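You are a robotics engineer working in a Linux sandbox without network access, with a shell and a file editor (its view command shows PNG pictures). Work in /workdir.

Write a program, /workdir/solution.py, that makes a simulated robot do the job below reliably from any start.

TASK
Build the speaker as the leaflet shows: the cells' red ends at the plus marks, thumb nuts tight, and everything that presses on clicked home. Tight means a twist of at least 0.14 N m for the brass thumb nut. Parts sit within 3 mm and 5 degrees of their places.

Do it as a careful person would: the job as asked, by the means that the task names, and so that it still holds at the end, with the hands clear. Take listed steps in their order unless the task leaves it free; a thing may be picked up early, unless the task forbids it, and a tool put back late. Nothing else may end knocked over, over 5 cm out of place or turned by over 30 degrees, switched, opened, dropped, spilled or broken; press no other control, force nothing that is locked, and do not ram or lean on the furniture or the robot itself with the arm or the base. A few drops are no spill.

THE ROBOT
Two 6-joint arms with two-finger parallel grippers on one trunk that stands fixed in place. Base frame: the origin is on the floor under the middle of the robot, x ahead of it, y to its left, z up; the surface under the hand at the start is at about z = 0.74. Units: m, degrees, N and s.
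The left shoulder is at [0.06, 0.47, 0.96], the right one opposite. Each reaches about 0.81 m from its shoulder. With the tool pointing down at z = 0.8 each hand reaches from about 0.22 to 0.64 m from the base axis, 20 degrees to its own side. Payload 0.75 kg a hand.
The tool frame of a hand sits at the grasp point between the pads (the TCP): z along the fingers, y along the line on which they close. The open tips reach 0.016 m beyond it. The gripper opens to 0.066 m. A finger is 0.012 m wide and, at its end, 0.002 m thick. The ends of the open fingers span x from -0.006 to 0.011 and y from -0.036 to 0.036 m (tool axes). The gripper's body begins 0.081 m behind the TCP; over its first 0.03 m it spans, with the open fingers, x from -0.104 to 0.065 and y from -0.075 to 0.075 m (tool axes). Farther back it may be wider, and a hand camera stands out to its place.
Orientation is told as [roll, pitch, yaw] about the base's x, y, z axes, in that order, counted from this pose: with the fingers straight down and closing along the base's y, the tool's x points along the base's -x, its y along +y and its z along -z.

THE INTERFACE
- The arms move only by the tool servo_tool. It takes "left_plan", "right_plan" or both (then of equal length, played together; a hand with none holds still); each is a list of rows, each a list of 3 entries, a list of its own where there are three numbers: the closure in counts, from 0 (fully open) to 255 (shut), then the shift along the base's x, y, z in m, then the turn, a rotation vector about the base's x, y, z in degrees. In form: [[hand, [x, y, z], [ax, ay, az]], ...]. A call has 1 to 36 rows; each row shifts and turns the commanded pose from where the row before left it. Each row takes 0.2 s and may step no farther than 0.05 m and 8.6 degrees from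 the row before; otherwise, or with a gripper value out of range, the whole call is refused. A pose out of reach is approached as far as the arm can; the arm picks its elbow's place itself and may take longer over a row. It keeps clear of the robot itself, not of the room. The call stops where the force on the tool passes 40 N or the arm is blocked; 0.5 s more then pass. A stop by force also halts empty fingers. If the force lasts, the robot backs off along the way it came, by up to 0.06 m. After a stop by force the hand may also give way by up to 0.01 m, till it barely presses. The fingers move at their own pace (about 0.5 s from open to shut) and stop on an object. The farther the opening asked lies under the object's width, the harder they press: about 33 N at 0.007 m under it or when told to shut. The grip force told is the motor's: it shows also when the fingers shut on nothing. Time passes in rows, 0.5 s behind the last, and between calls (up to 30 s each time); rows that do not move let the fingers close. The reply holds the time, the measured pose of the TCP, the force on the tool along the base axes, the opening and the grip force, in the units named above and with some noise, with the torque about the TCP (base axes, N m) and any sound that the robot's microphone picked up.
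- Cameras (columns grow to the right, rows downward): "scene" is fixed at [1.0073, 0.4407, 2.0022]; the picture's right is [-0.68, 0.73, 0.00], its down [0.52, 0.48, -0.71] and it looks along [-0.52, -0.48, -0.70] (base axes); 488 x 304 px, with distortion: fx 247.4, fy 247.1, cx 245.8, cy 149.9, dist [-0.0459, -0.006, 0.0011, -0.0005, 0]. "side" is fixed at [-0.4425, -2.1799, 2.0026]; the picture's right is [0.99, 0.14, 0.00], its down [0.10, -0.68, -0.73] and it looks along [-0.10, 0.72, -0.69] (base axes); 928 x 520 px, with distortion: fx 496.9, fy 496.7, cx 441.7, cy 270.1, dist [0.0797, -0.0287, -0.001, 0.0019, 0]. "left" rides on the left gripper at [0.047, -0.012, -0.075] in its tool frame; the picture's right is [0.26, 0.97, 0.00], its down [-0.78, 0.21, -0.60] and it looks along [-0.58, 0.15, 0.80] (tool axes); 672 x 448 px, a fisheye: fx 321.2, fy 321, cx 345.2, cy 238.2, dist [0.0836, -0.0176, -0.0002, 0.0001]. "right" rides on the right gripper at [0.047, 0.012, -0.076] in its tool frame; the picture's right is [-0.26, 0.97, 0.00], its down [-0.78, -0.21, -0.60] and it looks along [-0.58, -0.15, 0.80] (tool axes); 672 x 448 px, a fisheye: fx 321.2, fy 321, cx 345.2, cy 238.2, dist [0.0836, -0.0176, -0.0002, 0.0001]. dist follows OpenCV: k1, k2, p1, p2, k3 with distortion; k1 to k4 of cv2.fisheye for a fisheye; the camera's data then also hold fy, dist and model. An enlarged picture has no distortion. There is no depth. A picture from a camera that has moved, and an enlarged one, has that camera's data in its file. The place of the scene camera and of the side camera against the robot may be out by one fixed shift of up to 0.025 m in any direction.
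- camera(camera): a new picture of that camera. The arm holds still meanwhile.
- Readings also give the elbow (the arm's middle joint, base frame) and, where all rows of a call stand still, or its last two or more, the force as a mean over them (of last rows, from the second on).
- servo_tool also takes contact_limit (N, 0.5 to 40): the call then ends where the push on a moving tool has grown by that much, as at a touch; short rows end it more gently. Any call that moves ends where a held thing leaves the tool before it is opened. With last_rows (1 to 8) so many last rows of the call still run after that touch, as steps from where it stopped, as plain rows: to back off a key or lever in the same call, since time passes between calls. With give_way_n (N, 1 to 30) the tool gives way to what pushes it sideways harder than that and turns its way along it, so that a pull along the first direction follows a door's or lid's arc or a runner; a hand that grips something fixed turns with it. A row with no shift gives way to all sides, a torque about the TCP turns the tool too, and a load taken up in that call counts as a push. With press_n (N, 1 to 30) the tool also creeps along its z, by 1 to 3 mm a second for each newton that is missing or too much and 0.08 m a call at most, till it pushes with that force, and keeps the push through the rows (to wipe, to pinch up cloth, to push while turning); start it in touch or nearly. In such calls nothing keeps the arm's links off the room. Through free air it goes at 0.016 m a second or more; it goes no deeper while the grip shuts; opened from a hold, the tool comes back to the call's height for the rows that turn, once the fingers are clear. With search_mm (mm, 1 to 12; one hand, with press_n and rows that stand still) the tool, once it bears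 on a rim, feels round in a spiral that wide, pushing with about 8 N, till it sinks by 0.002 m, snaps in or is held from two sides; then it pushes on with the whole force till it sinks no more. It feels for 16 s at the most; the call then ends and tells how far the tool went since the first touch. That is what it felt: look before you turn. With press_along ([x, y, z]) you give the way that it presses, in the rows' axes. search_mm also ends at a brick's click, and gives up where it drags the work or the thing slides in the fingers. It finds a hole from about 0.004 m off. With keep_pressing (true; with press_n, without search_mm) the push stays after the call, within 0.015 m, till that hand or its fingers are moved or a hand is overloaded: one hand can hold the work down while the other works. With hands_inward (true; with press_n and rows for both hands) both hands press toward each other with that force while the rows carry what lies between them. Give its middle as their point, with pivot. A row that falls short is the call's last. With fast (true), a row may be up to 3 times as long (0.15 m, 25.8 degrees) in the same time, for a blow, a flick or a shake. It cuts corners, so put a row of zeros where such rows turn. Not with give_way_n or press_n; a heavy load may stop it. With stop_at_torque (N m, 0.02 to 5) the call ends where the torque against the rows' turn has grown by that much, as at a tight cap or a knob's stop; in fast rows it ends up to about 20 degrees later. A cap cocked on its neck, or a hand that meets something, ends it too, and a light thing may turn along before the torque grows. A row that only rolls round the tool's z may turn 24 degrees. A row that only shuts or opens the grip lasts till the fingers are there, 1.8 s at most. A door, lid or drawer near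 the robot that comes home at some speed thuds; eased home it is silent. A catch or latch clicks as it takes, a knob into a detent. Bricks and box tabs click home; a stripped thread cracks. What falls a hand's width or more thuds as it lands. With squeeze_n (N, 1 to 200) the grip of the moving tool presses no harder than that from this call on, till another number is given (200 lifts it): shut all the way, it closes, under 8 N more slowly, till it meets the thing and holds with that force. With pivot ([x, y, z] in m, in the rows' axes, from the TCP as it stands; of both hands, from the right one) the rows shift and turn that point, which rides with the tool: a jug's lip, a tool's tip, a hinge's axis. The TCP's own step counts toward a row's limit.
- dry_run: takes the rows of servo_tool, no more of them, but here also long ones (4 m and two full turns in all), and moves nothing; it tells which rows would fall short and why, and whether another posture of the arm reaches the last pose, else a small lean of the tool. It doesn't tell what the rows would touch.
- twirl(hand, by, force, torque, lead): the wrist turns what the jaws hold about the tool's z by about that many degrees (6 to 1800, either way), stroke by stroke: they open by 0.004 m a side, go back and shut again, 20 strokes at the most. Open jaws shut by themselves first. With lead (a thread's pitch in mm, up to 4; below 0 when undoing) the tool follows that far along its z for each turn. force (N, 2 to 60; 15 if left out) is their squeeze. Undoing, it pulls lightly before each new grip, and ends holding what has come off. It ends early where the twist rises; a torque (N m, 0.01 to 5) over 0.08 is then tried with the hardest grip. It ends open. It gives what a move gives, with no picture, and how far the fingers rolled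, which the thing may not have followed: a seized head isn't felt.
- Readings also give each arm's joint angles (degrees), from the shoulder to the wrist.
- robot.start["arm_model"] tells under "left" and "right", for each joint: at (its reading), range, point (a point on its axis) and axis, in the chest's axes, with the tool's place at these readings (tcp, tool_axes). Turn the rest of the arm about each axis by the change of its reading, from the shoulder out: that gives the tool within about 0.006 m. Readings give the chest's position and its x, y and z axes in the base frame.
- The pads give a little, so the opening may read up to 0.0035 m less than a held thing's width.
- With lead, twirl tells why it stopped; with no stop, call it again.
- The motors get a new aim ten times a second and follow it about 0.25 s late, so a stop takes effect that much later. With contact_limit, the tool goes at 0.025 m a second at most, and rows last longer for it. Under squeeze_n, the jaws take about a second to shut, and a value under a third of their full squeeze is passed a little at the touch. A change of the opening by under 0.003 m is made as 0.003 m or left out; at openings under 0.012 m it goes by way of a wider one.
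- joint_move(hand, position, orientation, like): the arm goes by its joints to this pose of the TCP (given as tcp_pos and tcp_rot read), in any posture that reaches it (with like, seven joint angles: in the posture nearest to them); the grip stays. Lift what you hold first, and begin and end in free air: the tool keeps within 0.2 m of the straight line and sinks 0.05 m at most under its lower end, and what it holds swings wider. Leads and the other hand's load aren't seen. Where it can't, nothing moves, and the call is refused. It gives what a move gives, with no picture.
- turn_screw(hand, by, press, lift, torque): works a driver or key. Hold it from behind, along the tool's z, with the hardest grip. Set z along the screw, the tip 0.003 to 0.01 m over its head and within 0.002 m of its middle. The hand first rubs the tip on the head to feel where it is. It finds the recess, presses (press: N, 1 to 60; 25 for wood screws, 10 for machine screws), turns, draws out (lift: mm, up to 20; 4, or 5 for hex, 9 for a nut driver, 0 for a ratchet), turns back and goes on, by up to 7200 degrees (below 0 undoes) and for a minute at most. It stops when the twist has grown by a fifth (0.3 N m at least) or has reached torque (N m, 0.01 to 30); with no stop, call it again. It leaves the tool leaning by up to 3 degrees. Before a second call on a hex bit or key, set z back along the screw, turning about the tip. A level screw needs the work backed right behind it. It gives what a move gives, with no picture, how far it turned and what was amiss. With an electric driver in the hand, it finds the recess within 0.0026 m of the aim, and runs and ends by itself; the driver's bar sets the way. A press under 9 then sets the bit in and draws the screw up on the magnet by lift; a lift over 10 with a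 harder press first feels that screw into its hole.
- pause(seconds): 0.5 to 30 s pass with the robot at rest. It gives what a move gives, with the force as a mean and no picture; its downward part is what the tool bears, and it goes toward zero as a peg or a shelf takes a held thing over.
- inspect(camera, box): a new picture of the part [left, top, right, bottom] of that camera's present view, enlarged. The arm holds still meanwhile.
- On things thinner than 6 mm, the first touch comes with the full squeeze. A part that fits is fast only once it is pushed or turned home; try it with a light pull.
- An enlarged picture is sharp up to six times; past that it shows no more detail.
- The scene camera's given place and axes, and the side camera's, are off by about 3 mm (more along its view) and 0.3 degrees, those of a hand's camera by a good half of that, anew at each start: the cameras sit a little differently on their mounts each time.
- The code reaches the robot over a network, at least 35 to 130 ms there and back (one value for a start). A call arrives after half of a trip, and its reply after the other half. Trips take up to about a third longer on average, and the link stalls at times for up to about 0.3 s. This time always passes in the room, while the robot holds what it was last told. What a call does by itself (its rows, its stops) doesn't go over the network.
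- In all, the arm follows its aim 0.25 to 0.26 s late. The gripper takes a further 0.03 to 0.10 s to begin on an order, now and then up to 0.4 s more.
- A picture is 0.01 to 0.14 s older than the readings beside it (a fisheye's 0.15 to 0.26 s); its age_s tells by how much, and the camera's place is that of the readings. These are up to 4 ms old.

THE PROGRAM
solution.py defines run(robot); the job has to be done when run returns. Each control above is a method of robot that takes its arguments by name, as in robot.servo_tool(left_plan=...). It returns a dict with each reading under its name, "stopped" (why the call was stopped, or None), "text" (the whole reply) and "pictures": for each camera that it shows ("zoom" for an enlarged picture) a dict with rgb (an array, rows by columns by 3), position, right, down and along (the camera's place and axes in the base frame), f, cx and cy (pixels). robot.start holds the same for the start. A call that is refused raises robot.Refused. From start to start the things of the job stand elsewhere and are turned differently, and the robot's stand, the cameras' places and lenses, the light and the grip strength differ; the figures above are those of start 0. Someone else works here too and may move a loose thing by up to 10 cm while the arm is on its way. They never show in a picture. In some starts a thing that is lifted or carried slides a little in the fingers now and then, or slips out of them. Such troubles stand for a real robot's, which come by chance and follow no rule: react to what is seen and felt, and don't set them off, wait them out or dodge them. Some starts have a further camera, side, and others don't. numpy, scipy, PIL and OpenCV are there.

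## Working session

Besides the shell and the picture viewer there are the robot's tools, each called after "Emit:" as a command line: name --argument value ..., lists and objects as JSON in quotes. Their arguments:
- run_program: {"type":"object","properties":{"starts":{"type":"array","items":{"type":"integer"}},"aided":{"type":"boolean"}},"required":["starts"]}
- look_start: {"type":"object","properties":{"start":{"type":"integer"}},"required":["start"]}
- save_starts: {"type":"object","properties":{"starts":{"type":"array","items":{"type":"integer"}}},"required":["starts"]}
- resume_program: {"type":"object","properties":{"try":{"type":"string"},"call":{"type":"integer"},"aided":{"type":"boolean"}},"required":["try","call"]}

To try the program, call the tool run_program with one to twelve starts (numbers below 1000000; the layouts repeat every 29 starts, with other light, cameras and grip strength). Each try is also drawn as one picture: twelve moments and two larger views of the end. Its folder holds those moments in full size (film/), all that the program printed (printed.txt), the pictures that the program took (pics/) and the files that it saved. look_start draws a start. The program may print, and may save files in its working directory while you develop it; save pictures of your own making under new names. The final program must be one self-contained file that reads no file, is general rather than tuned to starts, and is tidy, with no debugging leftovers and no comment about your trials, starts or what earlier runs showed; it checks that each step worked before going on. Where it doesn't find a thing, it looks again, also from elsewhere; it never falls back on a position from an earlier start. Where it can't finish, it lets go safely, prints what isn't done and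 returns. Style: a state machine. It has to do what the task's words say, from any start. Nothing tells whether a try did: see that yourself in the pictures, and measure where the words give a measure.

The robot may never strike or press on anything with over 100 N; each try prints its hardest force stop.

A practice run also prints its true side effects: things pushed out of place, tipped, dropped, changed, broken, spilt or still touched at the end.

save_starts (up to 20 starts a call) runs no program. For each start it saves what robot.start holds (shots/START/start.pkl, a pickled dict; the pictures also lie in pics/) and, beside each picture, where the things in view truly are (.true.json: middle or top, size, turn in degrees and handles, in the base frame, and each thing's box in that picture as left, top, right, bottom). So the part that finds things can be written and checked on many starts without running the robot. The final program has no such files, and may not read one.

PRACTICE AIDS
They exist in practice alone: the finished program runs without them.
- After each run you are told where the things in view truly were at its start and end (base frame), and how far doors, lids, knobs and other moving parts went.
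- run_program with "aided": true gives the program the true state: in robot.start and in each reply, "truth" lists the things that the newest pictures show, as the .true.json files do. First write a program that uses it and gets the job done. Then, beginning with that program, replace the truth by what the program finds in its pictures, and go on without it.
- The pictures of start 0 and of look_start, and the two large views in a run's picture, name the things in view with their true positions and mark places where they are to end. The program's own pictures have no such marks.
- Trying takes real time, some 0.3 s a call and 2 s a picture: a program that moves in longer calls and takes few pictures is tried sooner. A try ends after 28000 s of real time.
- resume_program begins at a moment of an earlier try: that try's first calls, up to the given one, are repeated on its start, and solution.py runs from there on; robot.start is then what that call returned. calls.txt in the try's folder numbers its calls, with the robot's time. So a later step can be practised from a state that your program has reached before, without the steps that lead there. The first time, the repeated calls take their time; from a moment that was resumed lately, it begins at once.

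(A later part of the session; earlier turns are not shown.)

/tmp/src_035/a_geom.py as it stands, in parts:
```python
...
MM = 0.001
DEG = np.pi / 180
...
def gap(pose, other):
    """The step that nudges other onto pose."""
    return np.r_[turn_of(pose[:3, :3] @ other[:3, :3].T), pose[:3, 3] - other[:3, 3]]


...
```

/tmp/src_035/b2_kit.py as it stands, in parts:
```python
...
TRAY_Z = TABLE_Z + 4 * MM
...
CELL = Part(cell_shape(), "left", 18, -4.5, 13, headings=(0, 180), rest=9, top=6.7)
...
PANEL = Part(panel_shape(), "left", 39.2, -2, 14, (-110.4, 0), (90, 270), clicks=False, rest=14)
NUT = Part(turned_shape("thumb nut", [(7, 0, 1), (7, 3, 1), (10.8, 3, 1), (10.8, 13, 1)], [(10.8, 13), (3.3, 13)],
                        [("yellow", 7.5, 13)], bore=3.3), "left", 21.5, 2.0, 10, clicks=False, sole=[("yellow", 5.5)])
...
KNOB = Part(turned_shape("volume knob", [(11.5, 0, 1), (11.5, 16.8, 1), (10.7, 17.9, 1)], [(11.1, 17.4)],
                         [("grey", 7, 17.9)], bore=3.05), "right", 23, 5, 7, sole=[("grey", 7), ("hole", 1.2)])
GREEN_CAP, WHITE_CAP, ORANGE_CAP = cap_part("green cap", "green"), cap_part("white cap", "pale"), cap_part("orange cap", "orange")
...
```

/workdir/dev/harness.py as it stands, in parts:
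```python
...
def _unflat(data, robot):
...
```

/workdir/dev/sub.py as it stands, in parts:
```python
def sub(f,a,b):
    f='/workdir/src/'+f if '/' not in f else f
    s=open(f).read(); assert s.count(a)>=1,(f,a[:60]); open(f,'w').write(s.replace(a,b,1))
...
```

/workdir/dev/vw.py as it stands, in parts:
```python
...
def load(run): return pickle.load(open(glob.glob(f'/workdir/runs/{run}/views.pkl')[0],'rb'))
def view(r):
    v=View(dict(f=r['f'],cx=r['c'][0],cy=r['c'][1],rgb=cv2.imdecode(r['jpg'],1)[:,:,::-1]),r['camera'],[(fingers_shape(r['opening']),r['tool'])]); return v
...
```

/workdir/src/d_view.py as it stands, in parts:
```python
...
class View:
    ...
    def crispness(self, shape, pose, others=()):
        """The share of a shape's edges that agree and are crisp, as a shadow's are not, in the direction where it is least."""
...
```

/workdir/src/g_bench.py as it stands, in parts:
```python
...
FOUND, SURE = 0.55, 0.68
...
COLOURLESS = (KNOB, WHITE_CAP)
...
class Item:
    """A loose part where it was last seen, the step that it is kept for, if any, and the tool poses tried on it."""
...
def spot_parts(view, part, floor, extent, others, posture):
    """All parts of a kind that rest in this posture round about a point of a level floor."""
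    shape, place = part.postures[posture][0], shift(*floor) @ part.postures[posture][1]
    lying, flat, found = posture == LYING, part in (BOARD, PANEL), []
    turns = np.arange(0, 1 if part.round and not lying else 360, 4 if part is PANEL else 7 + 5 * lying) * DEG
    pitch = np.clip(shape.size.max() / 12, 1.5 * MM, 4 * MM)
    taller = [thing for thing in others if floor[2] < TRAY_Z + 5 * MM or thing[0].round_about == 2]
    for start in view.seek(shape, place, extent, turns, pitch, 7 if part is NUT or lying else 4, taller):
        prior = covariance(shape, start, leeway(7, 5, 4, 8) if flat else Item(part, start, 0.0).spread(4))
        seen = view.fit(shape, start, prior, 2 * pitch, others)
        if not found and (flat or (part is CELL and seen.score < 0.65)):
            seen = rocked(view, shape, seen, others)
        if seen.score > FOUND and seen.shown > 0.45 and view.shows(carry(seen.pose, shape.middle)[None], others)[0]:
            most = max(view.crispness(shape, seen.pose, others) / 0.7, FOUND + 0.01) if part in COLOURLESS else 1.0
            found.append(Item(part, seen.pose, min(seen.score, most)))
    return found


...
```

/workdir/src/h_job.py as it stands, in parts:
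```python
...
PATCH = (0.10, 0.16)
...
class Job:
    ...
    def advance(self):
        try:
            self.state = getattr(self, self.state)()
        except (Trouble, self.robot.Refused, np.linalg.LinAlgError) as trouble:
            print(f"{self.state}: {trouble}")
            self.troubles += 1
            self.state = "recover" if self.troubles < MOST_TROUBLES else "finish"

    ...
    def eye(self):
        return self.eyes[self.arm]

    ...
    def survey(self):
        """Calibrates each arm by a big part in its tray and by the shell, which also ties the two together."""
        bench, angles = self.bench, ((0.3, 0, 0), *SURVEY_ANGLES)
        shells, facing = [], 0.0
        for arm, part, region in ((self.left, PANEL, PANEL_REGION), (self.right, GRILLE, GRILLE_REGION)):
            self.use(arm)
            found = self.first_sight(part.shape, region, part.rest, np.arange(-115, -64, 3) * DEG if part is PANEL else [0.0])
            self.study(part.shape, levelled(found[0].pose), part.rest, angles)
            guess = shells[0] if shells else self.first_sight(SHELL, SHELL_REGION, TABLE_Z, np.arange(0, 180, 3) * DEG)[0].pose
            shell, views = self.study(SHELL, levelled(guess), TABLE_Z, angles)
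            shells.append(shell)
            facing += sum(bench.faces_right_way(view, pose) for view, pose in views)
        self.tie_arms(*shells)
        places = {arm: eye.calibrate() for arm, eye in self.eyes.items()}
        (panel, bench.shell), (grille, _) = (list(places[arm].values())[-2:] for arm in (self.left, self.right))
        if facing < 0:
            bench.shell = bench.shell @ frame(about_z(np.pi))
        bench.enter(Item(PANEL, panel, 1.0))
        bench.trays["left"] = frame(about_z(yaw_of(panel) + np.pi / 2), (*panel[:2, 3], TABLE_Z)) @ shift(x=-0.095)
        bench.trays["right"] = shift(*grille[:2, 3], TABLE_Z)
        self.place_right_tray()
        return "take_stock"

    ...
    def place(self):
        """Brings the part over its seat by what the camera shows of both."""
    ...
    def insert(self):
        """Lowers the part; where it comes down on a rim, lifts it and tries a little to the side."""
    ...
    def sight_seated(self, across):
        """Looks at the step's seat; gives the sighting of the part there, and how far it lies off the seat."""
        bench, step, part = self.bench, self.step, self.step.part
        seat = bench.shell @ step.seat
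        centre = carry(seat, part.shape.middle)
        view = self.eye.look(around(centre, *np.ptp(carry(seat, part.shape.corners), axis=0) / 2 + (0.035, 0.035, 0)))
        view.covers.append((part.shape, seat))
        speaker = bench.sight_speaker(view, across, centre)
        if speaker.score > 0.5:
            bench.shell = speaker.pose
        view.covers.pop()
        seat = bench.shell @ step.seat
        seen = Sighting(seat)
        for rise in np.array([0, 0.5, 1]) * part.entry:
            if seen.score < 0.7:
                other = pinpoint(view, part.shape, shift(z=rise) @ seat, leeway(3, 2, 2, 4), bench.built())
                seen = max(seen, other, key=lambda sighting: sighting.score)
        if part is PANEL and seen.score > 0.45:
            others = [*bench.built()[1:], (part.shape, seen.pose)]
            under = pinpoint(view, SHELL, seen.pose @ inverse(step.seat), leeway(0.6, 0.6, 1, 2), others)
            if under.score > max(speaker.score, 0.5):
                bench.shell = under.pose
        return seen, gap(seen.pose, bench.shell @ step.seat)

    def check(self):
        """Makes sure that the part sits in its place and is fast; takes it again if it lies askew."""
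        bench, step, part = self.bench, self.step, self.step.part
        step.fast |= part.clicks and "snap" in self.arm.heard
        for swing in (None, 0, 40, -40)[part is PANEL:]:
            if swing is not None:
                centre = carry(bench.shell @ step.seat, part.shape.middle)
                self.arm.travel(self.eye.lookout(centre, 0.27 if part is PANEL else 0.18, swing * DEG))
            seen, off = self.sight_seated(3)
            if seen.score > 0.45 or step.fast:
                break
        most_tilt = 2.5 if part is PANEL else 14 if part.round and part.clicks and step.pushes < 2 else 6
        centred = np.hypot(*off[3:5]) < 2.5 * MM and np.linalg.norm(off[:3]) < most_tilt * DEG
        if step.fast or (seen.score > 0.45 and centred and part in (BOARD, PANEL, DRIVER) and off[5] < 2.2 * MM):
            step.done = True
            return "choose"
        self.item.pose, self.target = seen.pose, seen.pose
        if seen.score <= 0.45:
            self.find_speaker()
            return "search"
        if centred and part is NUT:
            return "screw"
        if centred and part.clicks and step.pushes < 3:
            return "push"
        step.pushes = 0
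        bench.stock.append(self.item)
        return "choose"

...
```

```bash
sleep 8; cat /tmp/v3.out; cd /workdir; python3 dev/resume.py 035_start34 280 place; cat dev/resume.py
```

```text
2_start29 65 p0.95 s0.76 u0.77 0.7° xy0.9 z-0.1 ok -> 0.2° xy1.1 z-0.4 ok [0.788]
2_start32 55 p0.91 s0.80 u0.82 0.9° xy1.9 z2.6 OFF -> 0.2° xy0.8 z0.4 ok [0.788]
2_start32 59 p0.93 s0.80 u0.78 1.2° xy1.7 z1.5 ok -> 1.2° xy1.7 z1.5 ok [0.788]
2_start37 54 p0.98 s0.84 u0.87 1.0° xy1.0 z0.7 ok -> 0.4° xy0.6 z-0.3 ok [0.788]
2_start40 54 p0.91 s0.81 u0.82 0.5° xy1.2 z1.2 ok -> 0.1° xy0.9 z-0.7 ok [0.788]
2_start44 55 p0.88 s0.87 u0.89 0.7° xy1.4 z-1.1 ok -> 0.2° xy0.6 z0.5 ok [0.788]
2_start47 52 p0.90 s0.80 u0.83 0.4° xy1.1 z-2.8 ok -> 0.4° xy0.4 z-0.4 ok [0.788]
2_start49 53 p0.97 s0.83 u0.85 0.6° xy0.4 z-0.5 ok -> 0.2° xy0.4 z-0.7 ok [0.788]
2_start50 53 p0.96 s0.77 u0.85 0.2° xy1.8 z-3.1 ok -> 0.3° xy1.6 z-1.3 ok [0.788]
2_start52 54 p0.95 s0.82 u0.85 0.2° xy0.6 z-1.3 ok -> 0.2° xy0.7 z-1.3 ok [0.788]
4_start16 55 p0.96 s0.85 u0.84 0.1° xy1.1 z-0.3 ok -> 0.1° xy1.1 z-0.3 ok [0.788]
4_start34 62 p0.97 s0.84 u0.86 0.9° xy0.8 z1.4 ok -> 0.2° xy0.4 z-1.5 ok [0.788]
4_start37 61 p0.96 s0.83 u0.82 1.2° xy1.2 z0.3 ok -> 1.2° xy1.2 z0.3 ok [0.788]
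4_start42 90 p0.92 s0.66 u0.75 0.2° xy4.5 z-1.6 OFF -> 0.3° xy1.3 z-0.2 ok [0.788]
4_start42 94 p0.94 s0.80 u0.78 0.2° xy1.3 z-2.4 ok -> 0.2° xy1.3 z-2.4 ok [0.788]
4_start46 57 p0.94 s0.81 u0.88 0.3° xy0.8 z0.4 ok -> 0.2° xy0.2 z-0.2 ok [0.788]
4_start52 65 p0.96 s0.82 u0.86 0.1° xy1.0 z-0.6 ok -> 0.2° xy1.1 z-0.6 ok [0.788]
4_start59 72 p0.83 s0.78 u0.84 0.3° xy0.5 z-1.9 ok -> 0.4° xy1.0 z-0.5 ok [0.788]
4_start6 56 p0.94 s0.87 u0.87 0.4° xy0.9 z-0.1 ok -> 0.6° xy1.0 z0.1 ok [0.788]
4_start68 58 p0.93 s0.82 u0.86 0.3° xy1.4 z-0.9 ok -> 0.2° xy0.5 z0.3 ok [0.788]
5_start10 57 p0.97 s0.86 u0.84 1.3° xy0.5 z-0.9 ok -> 1.3° xy0.5 z-0.9 ok [0.788]
5_start34 68 p0.98 s0.64 u0.65 0.6° xy1.0 z10.4 OFF -> 0.1° xy0.7 z-0.1 ok [0.802]
5_start34 73 p0.87 s0.80 u0.76 0.1° xy1.2 z0.8 ok -> 0.1° xy1.2 z0.8 ok [0.788]
5_start37 61 p0.95 s0.84 u0.86 0.8° xy0.5 z-0.2 ok -> 0.6° xy0.3 z0.0 ok [0.788]
5_start42 57 p0.94 s0.84 u0.86 0.2° xy1.4 z-1.4 ok -> 0.4° xy1.3 z0.4 ok [0.788]
5_start44 60 p0.98 s0.86 u0.80 0.4° xy1.5 z-0.8 ok -> 0.4° xy1.5 z-0.8 ok [0.788]
5_start46 60 p0.96 s0.79 u0.82 0.3° xy0.4 z-0.5 ok -> 0.2° xy1.0 z-1.9 ok [0.788]
5_start59 73 p0.79 s0.78 u0.85 0.8° xy3.5 z3.7 OFF -> 0.3° xy0.2 z-0.4 ok [0.788]
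5_start59 79 p0.84 s0.77 u0.81 0.3° xy0.4 z-0.3 ok -> 0.2° xy0.6 z0.3 ok [0.788]
5_start62 56 p0.89 s0.80 u0.78 0.9° xy0.7 z-0.1 ok -> 0.9° xy0.7 z-0.1 ok [0.788]
5_start68 55 p0.92 s0.83 u0.90 0.2° xy0.4 z0.3 ok -> 0.0° xy0.2 z0.3 ok [0.788]
5_start77 72 p0.93 s0.84 u0.84 0.9° xy1.4 z2.8 OFF -> 0.5° xy0.9 z-0.3 ok [0.788]
5_start77 76 p0.95 s0.82 u0.85 0.2° xy1.4 z-0.5 ok -> 0.2° xy1.0 z-0.1 ok [0.788]
# resume.py RUN CALL STATE -> writes dev/_res.py
import sys,glob,zlib,base64
f=glob.glob(f'/workdir/runs/{sys.argv[1]}/snap_{int(sys.argv[2]):04d}_{sys.argv[3]}.pkl')[0]
open('/workdir/dev/_res.py','w').write(f"\nRESUME=({int(sys.argv[2])},{base64.b64encode(zlib.compress(open(f,'rb').read()))!r})\n")
```

```bash
cd /workdir; python3 - <<'EOF'
import sys; sys.path.insert(0,'/workdir/dev')
from sub import *
sub('h_job.py',"if part is PANEL and seen.score > 0.45:","if part is PANEL and seen.score > 0.45 and gap(seen.pose, seat)[5] < 6 * MM:")
sub('h_job.py',"under.score > max(speaker.score, 0.5)","under.score > max(speaker.score, 0.7)")
EOF
cat src/f_plan.py src/b1_shape.py; grep -l Traceback runs/0[23]*/printed.txt; for r in runs/032_start*; do echo $r $(tail -1 $r/printed.txt); done
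```

```text
# ---------------------------------------------------------------- planning

LEANS = np.array([0, 6, 12, 17, 22, 27, 32, -8]) * DEG
WAIST_LEANS = np.outer([34, 42, 50, 57, 64, 70, 80, 90, 102, 115, 128, 136, 140, 144], (1, -1)).ravel() * DEG
SPINS = np.array([frame(about_z(spin * DEG)) for spin in range(0, 360, 10)])
HOVER = 0.045
RELAY_COST, HOPELESS = 1.5, 25.0
FINGER_TIP = np.array([(x, y, 16.4) for x, y in ((-1.8, 0), (8.7, 0), (-1.8, 1.2), (3.5, 1.5), (8.7, 1.2))]) * MM
FINGER_ROOT = np.array([(x, y, -32) for x, y in ((-20, 0), (19, 0), (-19, 20), (0, 23.5), (19, 22))]) * MM
FINGER_POINTS = np.vstack([FINGER_TIP + share * (FINGER_ROOT - FINGER_TIP) for share in np.r_[0:0.5:0.06, 0.56:1.01:0.11]])
CAMERA_POINTS = np.array([(x, y, z) for x, z in ((72, -62), (40, -55)) for y in (-35, 0, 35)]) * MM
BODY_POINTS = np.array([(x, y, -81) for x in (-104, -60, 20, 65) for y in (-70, -25, 25, 70)]) * MM


def clearance(poses, opening, obstacles):
    """For each tool pose, about how far the hand stays from the table and the obstacles (shape, pose), up to 0.01 m."""
    finger = FINGER_POINTS + (0, opening / 2, 0)
    hand = np.r_[BODY_POINTS, CAMERA_POINTS, finger, finger * (1, -1, 1)]
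    points = np.einsum("nij,kj->nki", poses[:, :3, :3], hand) + poses[:, None, :3, 3]
    room, body = np.minimum(points[..., 2] - TABLE_Z + 3 * MM, 0.01), slice(len(BODY_POINTS))
    room[:, :-2 * len(finger)] = np.minimum(points[:, :-2 * len(finger), 2] - TABLE_Z - 0.022, 0.01)
    for shape, pose in obstacles:
        local = carry(inverse(pose), points)
        outside = (np.abs(local - shape.middle) - shape.size / 2).max(-1)
        room[:, body] = np.minimum(room[:, body], outside[:, body] - 2 * MM)
        near = outside < 0.01
        for planes in shape.blocks if near.any() else ():
            room[near] = np.minimum(room[near], (local[near] @ planes[:, :3].T + planes[:, 3]).max(1))
    return room.min(1)


def grip_pose(spot, heading, lean, pad_x=3 * MM):
    """The tool pose with the pads over the spot and the lowest fingertip at its height."""
    pose = tool_pose((0, 0, 0), heading, lean)
    pad, tips = carry(pose, (pad_x, 0, 11 * MM)), carry(pose, [(-1.8 * MM, 0, 16.4 * MM), (8.7 * MM, 0, 16.4 * MM)])
    pose[:3, 3] = spot - (pad[0], pad[1], tips[:, 2].min())
    return pose


def jaw_width(part):
    return min(part.width + (0.009 if part is CELL else 0.012), OPEN_WIDTH)


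def likeness(tools, other, opening):
    """For each tool pose, from 1 if its fingers stand where those of the other do, down to 0 if well away."""
    marks = np.array([(3 * MM, side * opening / 2, z, 1) for z in (0, 16 * MM) for side in (-1, 1)]).T
    apart = np.min([np.square(tools @ marks - other @ marks[:, order]).sum(1).mean(1) for order in ([0, 1, 2, 3], [1, 0, 3, 2])], axis=0)
    return np.exp(-apart / 0.012 ** 2)


def best_spin(arm, part, place, grip, obstacles, taking, tried=()):
    """The cost of the best way to take or leave the part at this place with this grip, and the part's pose for it.
    It shuns the tool poses that have been tried in vain."""
    poses = place @ SPINS[:None if part.round else 1]
    tools = poses @ grip
    strain = np.maximum(arm.strain(tools), arm.strain(shift(z=part.entry + 0.03) @ tools))
    twist = np.abs(wrap(heading_of(tools) - arm.bearing(tools[:, :3, 3])))
    tilt = np.abs(tools[:, 2, 1]) * part.round
    usable = (strain < 1) & (tilt < 0.45) & (tools[:, 2, 2] < -0.1)
    cost = np.where(usable, strain ** 2 + 0.15 * twist + 6 * tilt ** 2, np.inf)
    if usable.any():
        openings = (jaw_width(part), part.width + 4 * MM) if taking else (part.width + 6 * MM,)
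        room = np.min([clearance(tools[usable], opening, obstacles) for opening in openings], axis=0) / MM
        cost[usable] += 1.5 * np.maximum(1 - room / 4, 0) ** 2 + 1.5 * np.maximum(-room, 0)
        cost += 3 * sum(likeness(tools, other, openings[0]) for other in tried)
    best = int(np.argmin(cost))
    return cost[best], poses[best]


def upright_grips(part):
    return [grip_pose(part.spot, heading, lean) for lean in LEANS for heading in part.headings]


def cramped_grips(part):
    """Grips on a cell that lies close to something: nearer an end, or rolled about its axis."""
    return [frame(turn((roll * DEG, 0, 0))) @ grip_pose(part.spot + (x * MM, 0, 0), heading, lean * DEG)
            for x in (0, -21, 21) for roll in (0, -13, 13, -25, 25) for heading in part.headings for lean in (0, 22)]


def waist_grips(part):
    """Grips aslant on the waist: the hand leans one way to take the part, and the other way to leave it turned over."""
    return [tool_pose(UP * part.waist, 0.0, lean) @ shift(-3 * MM, 0, -12 * MM) for lean in WAIST_LEANS]


def grip_costs(arms, part, place, grips, obstacles, taking, tried=()):
    """For each arm and grip, the cost of taking the part at a place, or of leaving it there."""
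    def cost(arm, grip):
        value, pose = best_spin(arm, part, place, grip, obstacles, taking, tried)
        lean = np.arccos(min(-(pose @ grip if part.round else grip)[2, 2], 1.0))
        return value + taking * 0.6 * (lean / (20 * DEG)) ** 2

    return np.array([[cost(arm, grip) for grip in grips] for arm in arms])


def plan_handling(bench, arms, items, target):
    """The best way to bring one of the items to the target: (cost, grip, arm, spots, item). Where there are spots,
    the part is first put down on one of them, to be taken anew."""
    part, upright = items[0].part, upright_grips(items[0].part)

    def cheapest(item, grips, ways):
        onward = np.array([cost for cost, _ in ways])
        costs = grip_costs(arms, part, item.pose, grips, bench.in_the_way(item), True, item.tried) + onward
        way, arm, grip = np.unravel_index(np.argmin(costs), costs.shape)
        spots = [ways[k][1] for k in np.argsort(onward[:, arm, grip]) if ways[k][1] is not None and onward[k, arm, grip] < HOPELESS]
        return costs.min(), grips[grip], arms[arm], [] if ways[way][1] is None else spots, item

    def relays(spots, grips, next_grips, ways):
        return [(grip_costs(arms, part, spot, grips, bench.in_the_way(), False) + RELAY_COST
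                 + cheapest(Item(part, spot, 1.0).settled(), next_grips, ways)[0], spot) for spot in spots]

    def plan_by(grips, ways, among):
        return min((cheapest(item, grips, ways) for item in among), key=lambda plan: plan[0])

    seating = grip_costs(arms, part, target, upright, bench.built(), False)
    seating[:, 1:] += HOPELESS * (part is NUT)
    direct, standing = [(seating, None)], [item for item in items if item.posture == STANDING]
    if not standing:
        waist = waist_grips(part)
        ways = relays(bench.resting_spots(part), waist, upright, direct) or [(np.full((len(arms), len(waist)), np.inf), None)]
        return plan_by(waist, ways + relays(bench.lying_spots(min(items, key=lambda item: item.posture)), waist, waist, ways), items)
    plan = plan_by(upright, direct, standing)
    if plan[0] > RELAY_COST + 0.5 and part is not PANEL:
        plan = plan_by(upright, direct + relays(bench.resting_spots(part), upright, upright, direct), standing)
    if plan[0] > RELAY_COST + 3.5 and part is CELL:
        ways = relays(bench.resting_spots(part), cramped_grips(part), upright, direct)
        plan = min(plan, plan_by(cramped_grips(part), ways, standing), key=lambda plan: plan[0]) if ways else plan
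    return plan


def footprint(shape, pose, count=13):
    low, high = shape.corners.min(0), shape.corners.max(0)
    if shape.round_about == 2:
        return carry(pose, ring_points(high[0], 0, 8))
    corners = np.array([(low[0], low[1], 0), (high[0], low[1], 0), (high[0], high[1], 0), (low[0], high[1], 0)])
    return carry(pose, np.vstack([np.linspace(a, b, count) for a, b in zip(corners, np.roll(corners, -1, axis=0))]))


def flat_distance(shape, poses, points):
    """How far the nearest of the points lies outside the shape's outline from above, for each pose."""
    local = np.einsum("nki,nij->nkj", points - poses[:, None, :3, 3], poses[:, :3, :3])[..., :2]
    if shape.round_about == 2:
        return np.linalg.norm(local, axis=-1).min(1) - shape.size[0] / 2
    beyond = np.abs(local) - shape.size[:2] / 2
    return (np.linalg.norm(np.maximum(beyond, 0), axis=-1) + np.minimum(beyond.max(-1), 0)).min(1)


def flat_poses(xs, ys, yaws, z=TABLE_Z):
    return np.array([frame(about_z(yaw), (x, y, z)) for x, y, yaw in zip(xs, ys, yaws)])


def shell_trouble(poses, left, right, table_edge):
    """By how much (m) the worst of the later steps would be out of easy reach, for each pose of the shell."""
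    def beyond(arm, x, y, allowance):
        place = poses[:, :2, :2] @ (x * MM, y * MM) + poses[:, :2, 3]
        return np.linalg.norm(place - arm.shoulder[:2], axis=1) - (arm.upper_arm + arm.forearm - 0.035) - allowance

    terms = [beyond(left, 0, y, 0.055) for y in (-18, 18)] + [beyond(left, -110, 0, 0.0), beyond(right, -24, 0, 0.06)]
    terms += [np.minimum(beyond(left, x, y, 0.0), beyond(right, x, y, 0.0)) for x, y in STUD_PLACES]
    nearest = np.min([poses[:, 0, :2] @ np.multiply(place, MM) + poses[:, 0, 3] for place in STUD_PLACES], axis=0)
    return np.max(terms, axis=0) + 10 * np.maximum(max(table_edge + 0.016, 0.24) - nearest, 0)


def shell_grips():
    """Ways to take the shell by a wall, and how good each is."""
    walls = [((x, y * 53.75), heading) for x in (0, -45, 45, -85, 85) for y in (-1, 1) for heading in (0, 180)]
    walls += [((x * 128.75, 0), heading) for x in (-1, 1) for heading in (90, 270)]
    grips = [(grip_pose(np.array([*spot, WALL_TOP - 15]) * MM, heading * DEG, lean * DEG), abs(spot[0]) / 400 + lean / 60)
             for spot, heading in walls for lean in (0, 12, 24)]
    return np.array([grip for grip, _ in grips]), np.array([cost for _, cost in grips])


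def plan_drag(arms, start, goal, obstacles, table_edge):
    """The first stretch of the best way to slide the shell to the goal: (arm, grip, the shell's poses on the way)."""
    spots = flat_poses(*np.array(np.meshgrid(table_edge + np.arange(0.1, 0.25, 0.01), goal[1, 3] + np.arange(-0.1, 0.1, 0.005), 0.0)).reshape(3, -1))
    room = np.linalg.norm(spots[:, None, :2, 3] - obstacles[:, :2], axis=2).min(1) - np.hypot(0.13, 0.055)
    worth = np.minimum(room, 0.015) - 0.05 * np.linalg.norm((spots - goal)[:, :2, 3], axis=1)
    hub = spots[np.argmax(worth), :2, 3]
    first, least = np.r_[start[:2, 3], yaw_of(start)], wrap(yaw_of(goal) - yaw_of(start))
    grips, grip_costs = shell_grips()
    best = (np.inf, None)
    for swing in (least, least - np.sign(least) * 2 * np.pi):
        last = np.r_[goal[:2, 3], first[2] + swing]
        for corners in ([first, last], [first, np.r_[hub, first[2]], np.r_[hub, last[2]], last],
                        [first, np.r_[first[0], hub[1], first[2]], np.r_[hub, first[2]], np.r_[hub, last[2]], last]):
            path = [first]
            for a, b in zip(corners, corners[1:]):
                path += list(np.linspace(a, b, int(np.linalg.norm((b - a) * (1, 1, 0.14)) / 0.012) + 2)[1:])
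            poses = flat_poses(*np.array(path).T)
            room = flat_distance(SHELL, poses, obstacles)
            cost = 300 * max(0.0, min(0.006, room[0], room[-1]) - room.min()) + 0.01 * len(poses)
            tools = poses[:, None] @ grips
            strain = np.array([arm.strain(tools) for arm in arms])
            usable = np.array([arm.strain(shift(z=0.035) @ tools) for arm in arms]) < 1
            usable &= strain < 0.9
            stretch, at = None, 0
            for _ in range(4):
                lengths = np.cumprod(usable[:, at:], axis=1).sum(1)
                k, g = np.unravel_index(np.argmax(lengths - grip_costs - strain[:, at:].mean(1).clip(0, 1) / 2), lengths.shape)
                if lengths[k, g] < 2:
                    break
                stretch = stretch or (arms[k], grips[g], poses[:lengths[k, g]])
                at, cost = at + lengths[k, g] - 1, cost + 1
                if at == len(poses) - 1:
                    break
            cost += 0.3 * (len(poses) - 1 - at)
            if stretch and cost < best[0]:
                best = (cost, stretch)
    return best[1]


# ---------------------------------------------------------------- shapes

def ring_points(radius, z, count, x=0.0, y=0.0):
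    angles = (np.arange(count) + 0.5) * 2 * np.pi / count
    return np.c_[x + radius * np.cos(angles), y + radius * np.sin(angles), np.full(count, z)]


def box_corners(low, high):
    return np.array([(x, y, z) for x in (low[0], high[0]) for y in (low[1], high[1]) for z in (low[2], high[2])], float)


def stroke(start, end, count):
    """Edge samples (place and direction) along a line."""
    start, end = np.array(start, float), np.array(end, float)
    shares = (np.arange(count)[:, None] + 1) / (count + 1)
    return np.c_[start + shares * (end - start), np.tile(unit(end - start), (count, 1))]


class Shape:
    """What a rigid thing looks like: its edges, the convex blocks that hide what is behind them, and spots of
    known colour. It is described in mm and answers in m."""

    def __init__(self, name, low, high, round_about=None):
        self.name, self.round_about = name, round_about
        self.corners = box_corners(low, high) * MM
        self.middle = self.corners.mean(0)
        self.size = np.ptp(self.corners, axis=0)
        self.lines, self.top_lines, self.lathes, self.blocks, self.hulls, self.spots = [], [], [], [], [], []

    def mark(self, samples, top=True):
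        self.lines.append(samples)
        if top:
            self.top_lines.append(samples)

    def outline(self, corners, z, spacing=4.0, top=True):
        for a, b in zip(corners, np.roll(corners, -1, axis=0)):
            self.mark(stroke((*a, z), (*b, z), max(1, int(np.linalg.norm(np.subtract(b, a)) / spacing))), top)

    def rectangle(self, x, y, z, half_x, half_y, spacing=4.0, top=True):
        self.outline(np.array([(-1, -1), (1, -1), (1, 1), (-1, 1)]) * (half_x, half_y) + (x, y), z, spacing, top)

    def circle(self, x, y, z, radius, count, top=True):
        spokes = ring_points(1, 0, count)
        self.mark(np.c_[spokes * radius + (x, y, z), np.cross(UP, spokes)], top)

    def block(self, points):
        self.hulls.append(np.array(points, float) * MM)
        planes = ConvexHull(np.array(points, float)).equations
        planes = planes[np.unique(planes.round(4), axis=0, return_index=True)[1]]
        self.blocks.append(np.c_[planes[:, :3], (planes[:, 3] + 0.12) * MM])

    def box(self, x, y, half_x, half_y, bottom, top, spacing=None):
        self.block(box_corners((x - half_x, y - half_y, bottom), (x + half_x, y + half_y, top)))
        if spacing:
            self.rectangle(x, y, top, half_x, half_y, spacing)

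    def lathe(self, profile, x=0.0, y=0.0, count=24, rotation=np.eye(3)):
        """A turned solid, from the bottom up, as (radius, height, whether a crease shows there)."""
        place = frame(rotation, (x, y, 0))
        self.lathes.append((np.array(profile, float), place, count))
        for (r0, z0, _), (r1, z1, _) in zip(profile, profile[1:]):
            if z1 - z0 > 0.5:
                self.block(carry(place, np.r_[ring_points(r0, z0, 12), ring_points(r1, z1, 12)]))

    def colour(self, tone, points):
        self.spots += [(np.array(point, float) * MM, tone) for point in points]

    def edges(self, eye):
        """The edges that would show from this place of the shape's frame, if nothing hid them."""
        found = list(self.lines)
        for profile, place, count in self.lathes:
            samples = self.lathe_edges(profile, carry(inverse(place), eye / MM), count)
            found.append(np.c_[carry(place, samples[:, :3]), samples[:, 3:] @ place[:3, :3].T])
        return np.vstack(found) * (MM, MM, MM, 1, 1, 1) if found else np.zeros((0, 6))

    @staticmethod
    def lathe_edges(profile, eye, count):
        spokes = ring_points(1, 0, count)
        closed = np.r_[[(0, profile[0, 1])], profile[:, :2], [(0, profile[-1, 1])]]
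        runs = np.diff(closed, axis=0)
        facing = runs[:, 1:] * (spokes @ eye - closed[:-1, :1]) - runs[:, :1] * (eye[2] - closed[:-1, 1:]) > 0
        found = []
        for k, (radius, z, crease) in enumerate(profile):
            shows = facing[k] | facing[k + 1] if crease else facing[k] ^ facing[k + 1]
            found.append(np.c_[spokes * radius + UP * z, np.cross(UP, spokes)][shows])
        for (r0, z0, _), (r1, z1, _) in zip(profile, profile[1:]):
            if z1 - z0 > 2:
                cosine = (r0 + (r1 - r0) / (z1 - z0) * (eye[2] - z0)) / max(np.hypot(eye[0], eye[1]), 1e-6)
                for side in (-1, 1) if abs(cosine) < 0.95 else ():
                    spoke = about_z(np.arctan2(eye[1], eye[0]) + side * np.arccos(cosine))[:, 0]
                    steps = int(np.clip((z1 - z0) * count / (9 * max(r0, r1)), 1, 16))
                    found.append(stroke(spoke * r0 + UP * z0, spoke * r1 + UP * z1, steps))
        return np.vstack(found)

    def toppled(self, slope, spots):
        """The same turned shape, to be sought by these spots (tone, points) as it rests with its axis at this slope."""
        other, eye = copy.copy(self), self.middle + (np.cos(slope), 0, np.sin(slope))
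        edges = self.edges(eye)
        other.top_lines, other.spots = [edges[~self.hides(eye, edges[:, :3])] / (MM, MM, MM, 1, 1, 1)], []
        for tone, points in spots:
            other.colour(tone, points)
        return other

    def resting(self, slope):
        """The pose of a turned shape that touches the floor with its axis at this slope."""
        radii, heights = self.lathes[0][0][:, :2].T * MM
        return frame(turn((0, slope - np.pi / 2, 0)), UP * np.max(radii * np.cos(slope) - heights * np.sin(slope)))

    def hides(self, eye, points):
        """Which of these points of its frame lie behind or inside the shape, seen from the eye."""
        hidden = np.zeros(len(points), bool)
        for planes in self.blocks:
            at_eye = planes[:, :3] @ eye + planes[:, 3]
            slope = (points - eye) @ planes[:, :3].T
            crossing = -at_eye / np.where(np.abs(slope) < 1e-12, 1e-12, slope)
            enters = np.where(slope < 0, crossing, 0).max(1)
            leaves = np.where(slope >= 0, crossing, 1).min(1)
            hidden |= enters < np.minimum(leaves, 1)
        return hidden
runs/020_start19/printed.txt
runs/032_start29 calls 1127 pics 175 sim 1651 real 2455
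runs/032_start32 calls 1295 pics 180 sim 1813 real 2822
runs/032_start34 calls 270 pics 50 sim 424 real 574
runs/032_start37 calls 550 pics 87 sim 817 real 1295
runs/032_start40 calls 1246 pics 167 sim 1692 real 2608
runs/032_start42 calls 263 pics 47 sim 374 real 500
runs/032_start44 calls 744 pics 116 sim 1213 real 1943
runs/032_start46 calls 282 pics 84 sim 447 real 579
runs/032_start47 calls 1137 pics 168 sim 1575 real 2480
runs/032_start49 calls 1062 pics 162 sim 1532 real 2375
runs/032_start50 calls 1185 pics 162 sim 1606 real 2496
runs/032_start52 calls 1144 pics 164 sim 1665 real 2578
```

```bash
cd /workdir; ls runs/035_start37 | grep -v snap_; head -c 900 runs/035_start37/calls.txt; echo; ls runs/035_start37/pics | head -5; ls runs/035_start37/pics | wc -l; df -h /workdir | tail -1
python3 - <<'EOF'
import sys; sys.path.insert(0,'/workdir/dev')
from sub import *
sub('h_job.py',"np.linalg.LinAlgError) as trouble","ValueError) as trouble")
EOF
cat > /tmp/v5.py <<'EOF'
import sys,glob,re; sys.path.insert(0,'/workdir/dev')
from vw import *
print=_print0
class Q(Exception): pass
for run in ('035_start59','035_start34','035_start37'):
    V=load(run)
    for f in sorted(glob.glob(f'/workdir/runs/{run}/snap_*_check.pkl')):
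        j=_unflat(pickle.load(open(f,'rb')),None); call=int(f.split('snap_')[1][:4])
        if j.step.part not in (PANEL,KNOB,CELL): continue
        r=next(r for r in V if r['call']>call)
        j.eye.look=lambda p: view(r)
        seen,off=j.sight_seated(3); print(run,call,j.step.part.name,'%.2f'%seen.score,off/np.repeat([DEG,MM],3))
    for r in V:
        if r['state']=='take_stock' and any(f['shape']=='KNOB.shape' for f in r['fits']):
            f=max((f for f in r['fits'] if f['shape']=='KNOB.shape'),key=lambda f:f['score']); v=view(r)
            for part in (KNOB,WHITE_CAP,NUT):
                for po in (0,1,2): print(' ',r['n'],part.name,po,[round(float(i.score),2) for i in spot_parts(v,part,(*f['pose'][:2,3],TRAY_Z),PATCH,[],po)],end=';')
            print()
EOF
timeout 100 python3 /tmp/v5.py
```

```text
calls.txt
film
film.png
log.txt
pics
printed.txt
solution.py
views.pkl
1 3.2 s servo_tool
2 5.9 s servo_tool
3 6.9 s servo_tool
4 7.0 s inspect
5 8.8 s servo_tool
6 8.9 s inspect
7 11.5 s servo_tool
8 12.5 s servo_tool
9 12.6 s inspect
10 15.1 s servo_tool
11 16.1 s servo_tool
12 16.2 s inspect
13 19.1 s servo_tool
14 22.1 s servo_tool
15 22.2 s inspect
16 24.8 s servo_tool
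17 24.9 s inspect
18 27.7 s servo_tool
19 27.8 s inspect
20 31.7 s servo_tool
21 31.8 s inspect
22 35.8 s servo_tool
23 35.9 s inspect
24 38.9 s servo_tool
25 39.1 s inspect
26 42.5 s servo_tool
27 42.6 s inspect
28 45.9 s servo_tool
29 46.0 s inspect
30 51.0 s servo_tool
31 52.5 s servo_tool
32 54.9 s servo_tool
33 55.0 s inspect
34 57.6 s servo_tool
35 57.7 s inspect
36 60.4 s servo_tool
37 60.5 s inspect
38 64.4 s servo_tool
39 64.5 s inspect
40 67.7 s servo_tool
41 67.8 s inspect
42 70.2 s servo_tool
43 70.3 s inspect
44 73.5 s servo_tool
45 73.7 s inspect
46 77.5 s servo_tool
47 77.
000_left.json
000_left.png
000_right.json
000_right.png
000_scene.json
326
/dev/vda        252G  7.7G   74G  10% /
035_start59 165 cell 0.84 [ 1.59 -0.08 -0.4  -0.22  1.19  2.11]
035_start59 254 cell 0.65 [ 2.49 -0.13 -0.41 -0.39  1.55  2.3 ]
035_start59 323 front panel 0.81 [ 0.14 -0.08  0.24 -0.14  0.22 -0.33]
035_start59 412 front panel 0.83 [ 0.18 -0.02 -0.09 -0.55  0.27  0.3 ]
035_start59 974 volume knob 0.89 [-1.25  1.82  0.01 -0.3  -0.04 -0.41]
  18 volume knob 0 [0.65, 0.55, 0.62];  18 volume knob 1 [0.56];  18 volume knob 2 [];  18 white cap 0 [0.71, 0.6];  18 white cap 1 [0.72, 0.64, 0.56, 0.56, 0.56, 0.56];  18 white cap 2 [];  18 thumb nut 0 [];  18 thumb nut 1 [0.57];  18 thumb nut 2 [0.58];
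  19 volume knob 0 [0.56];  19 volume knob 1 [0.56, 0.56, 0.56, 0.56];  19 volume knob 2 [];  19 white cap 0 [0.56, 0.56, 0.56, 0.56];  19 white cap 1 [0.56, 0.56, 0.56, 0.56, 0.56, 0.56];  19 white cap 2 [0.56];  19 thumb nut 0 [];  19 thumb nut 1 [];  19 thumb nut 2 [];
  21 volume knob 0 [0.6, 0.56];  21 volume knob 1 [0.56, 0.56, 0.63, 0.73, 0.57];  21 volume knob 2 [0.56, 0.56];  21 white cap 0 [0.56, 0.56];  21 white cap 1 [0.56, 0.56, 0.56, 0.56, 0.56, 0.56];  21 white cap 2 [0.59];  21 thumb nut 0 [];  21 thumb nut 1 [];  21 thumb nut 2 [];
035_start34 154 cell 0.90 [-0.25 -0.01 -0.47 -0.16  0.95  2.5 ]
035_start34 194 cell 0.70 [ 0.07  0.   -0.32 -0.66 -0.16  2.6 ]
035_start34 491 front panel 0.98 [ 0.32  0.37 -0.32  0.7  -1.74  8.55]
035_start34 541 front panel 0.87 [ 0.09  0.09 -0.04 -0.74 -0.89  0.79]
035_start34 1044 volume knob 0.77 [-0.22 -0.37 -0.    0.48  0.19  0.65]
  20 volume knob 0 [0.58, 0.64];  20 volume knob 1 [];  20 volume knob 2 [];  20 white cap 0 [0.82];  20 white cap 1 [0.56, 0.56, 0.56, 0.56, 0.56];  20 white cap 2 [];  20 thumb nut 0 [];  20 thumb nut 1 [];  20 thumb nut 2 [];
  21 volume knob 0 [];  21 volume knob 1 [0.56, 0.56, 0.56];  21 volume knob 2 [];  21 white cap 0 [0.56];  21 white cap 1 [0.56, 0.56, 0.56, 0.56, 0.56];  21 white cap 2 [];  21 thumb nut 0 [];  21 thumb nut 1 [];  21 thumb nut 2 [];
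  23 volume knob 0 [0.56, 0.56];  23 volume knob 1 [0.56, 0.56, 0.56];  23 volume knob 2 [];  23 white cap 0 [];  23 white cap 1 [0.56, 0.56, 0.56, 0.56, 0.63];  23 white cap 2 [];  23 thumb nut 0 [];  23 thumb nut 1 [0.67];  23 thumb nut 2 [];
035_start37 179 cell 0.84 [ 0.34 -0.   -0.05 -0.14  0.15  1.79]
035_start37 218 cell 0.77 [ 0.12  0.   -0.19 -0.45  1.31  2.66]
035_start37 301 front panel 0.96 [ 0.1   0.58 -0.1  -0.21  0.17  0.05]
035_start37 928 volume knob 0.88 [ 0.33 -0.95  0.   -0.2   1.17 -1.73]
  20 volume knob 0 [0.65, 0.69];  20 volume knob 1 [0.56, 0.58, 0.56, 0.56, 0.56];  20 volume knob 2 [0.56];  20 white cap 0 [0.93];  20 white cap 1 [0.66, 0.72, 0.56, 0.56, 0.56, 0.56];  20 white cap 2 [0.56, 0.58];  20 thumb nut 0 [];  20 thumb nut 1 [];  20 thumb nut 2 [];
  22 volume knob 0 [0.66, 0.75];  22 volume knob 1 [0.64];  22 volume knob 2 [0.69];  22 white cap 0 [0.83, 0.56, 0.57, 0.56];  22 white cap 1 [0.56, 0.56, 0.68, 0.56, 0.56];  22 white cap 2 [];  22 thumb nut 0 [];  22 thumb nut 1 [0.94, 0.92, 0.63];  22 thumb nut 2 [];
```

```bash
cd /workdir; python3 - <<'EOF'
import sys; sys.path.insert(0,'/workdir/dev')
from sub import *
sub('g_bench.py','''            most = max(view.crispness(shape, seen.pose, others) / 0.7, FOUND + 0.01) if part in COLOURLESS else 1.0
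            found.append(Item(part, seen.pose, min(seen.score, most)))
''','''            crisp = view.crispness(shape, seen.pose, others) if part in COLOURLESS else 1.0
            found.append(Item(part, seen.pose, min(seen.score, max(crisp / 0.7, FOUND + 0.04 * crisp))))
''')
sub('h_job.py','''            step.done = True
            return "choose"
''','''            step.done = True
            print(f"Step {bench.steps.index(step) + 1}: the {part.name} is in its place.")
            return "choose"
''')
EOF
timeout 100 python3 /tmp/v5.py | cut -c1-150 | head -9; ./build.sh 0; python3 -m pyflakes solution.py 2>&1 | head; grep -n "say(\|truth\|_H\." solution.py; awk 'length>150' solution.py | wc -l; rm -rf /tmp/src_036; cp -r src /tmp/src_036; cp solution.py /tmp/solution_036.py
python3 - <<'EOF'
import ast,builtins
t=ast.parse(open('/workdir/solution.py').read())
defs={n.name for n in ast.walk(t) if isinstance(n,(ast.FunctionDef,ast.ClassDef))}
stores={n.id for n in ast.walk(t) if isinstance(n,ast.Name) and isinstance(n.ctx,ast.Store)}|{a.arg for a in ast.walk(t) if isinstance(a,ast.arg)}
loads={n.id for n in ast.walk(t) if isinstance(n,ast.Name) and isinstance(n.ctx,ast.Load)}
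attrs={n.attr for n in ast.walk(t) if isinstance(n,ast.Attribute)}
strs={n.value for n in ast.walk(t) if isinstance(n,ast.Constant) and isinstance(n.value,str)}
print('undefined',loads-defs-stores-set(dir(builtins)))
print('unused',(defs|stores)-loads-attrs-strs)
EOF
```

```text
035_start59 165 cell 0.84 [ 1.59 -0.08 -0.4  -0.22  1.19  2.11]
035_start59 254 cell 0.65 [ 2.49 -0.13 -0.41 -0.39  1.55  2.3 ]
035_start59 323 front panel 0.81 [ 0.14 -0.08  0.24 -0.14  0.22 -0.33]
035_start59 412 front panel 0.83 [ 0.18 -0.02 -0.09 -0.55  0.27  0.3 ]
035_start59 974 volume knob 0.89 [-1.25  1.82  0.01 -0.3  -0.04 -0.41]
  18 volume knob 0 [0.65, 0.55, 0.62];  18 volume knob 1 [0.56];  18 volume knob 2 [];  18 white cap 0 [0.71, 0.6];  18 white cap 1 [0.72, 0.64, 0.56,
  19 volume knob 0 [0.56];  19 volume knob 1 [0.56, 0.56, 0.56, 0.56];  19 volume knob 2 [];  19 white cap 0 [0.56, 0.56, 0.57, 0.56];  19 white cap 1
  21 volume knob 0 [0.6, 0.56];  21 volume knob 1 [0.56, 0.56, 0.63, 0.73, 0.57];  21 volume knob 2 [0.56, 0.56];  21 white cap 0 [0.56, 0.56];  21 wh
035_start34 154 cell 0.90 [-0.25 -0.01 -0.47 -0.16  0.95  2.5 ]
2156 solution.py
python3.13: No module named pyflakes
0
undefined {'cv2', 'ConvexHull', 'np', 'least_squares', 'Rotation', 'copy', 'trouble'}
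unused {'_', '__init__'}
```

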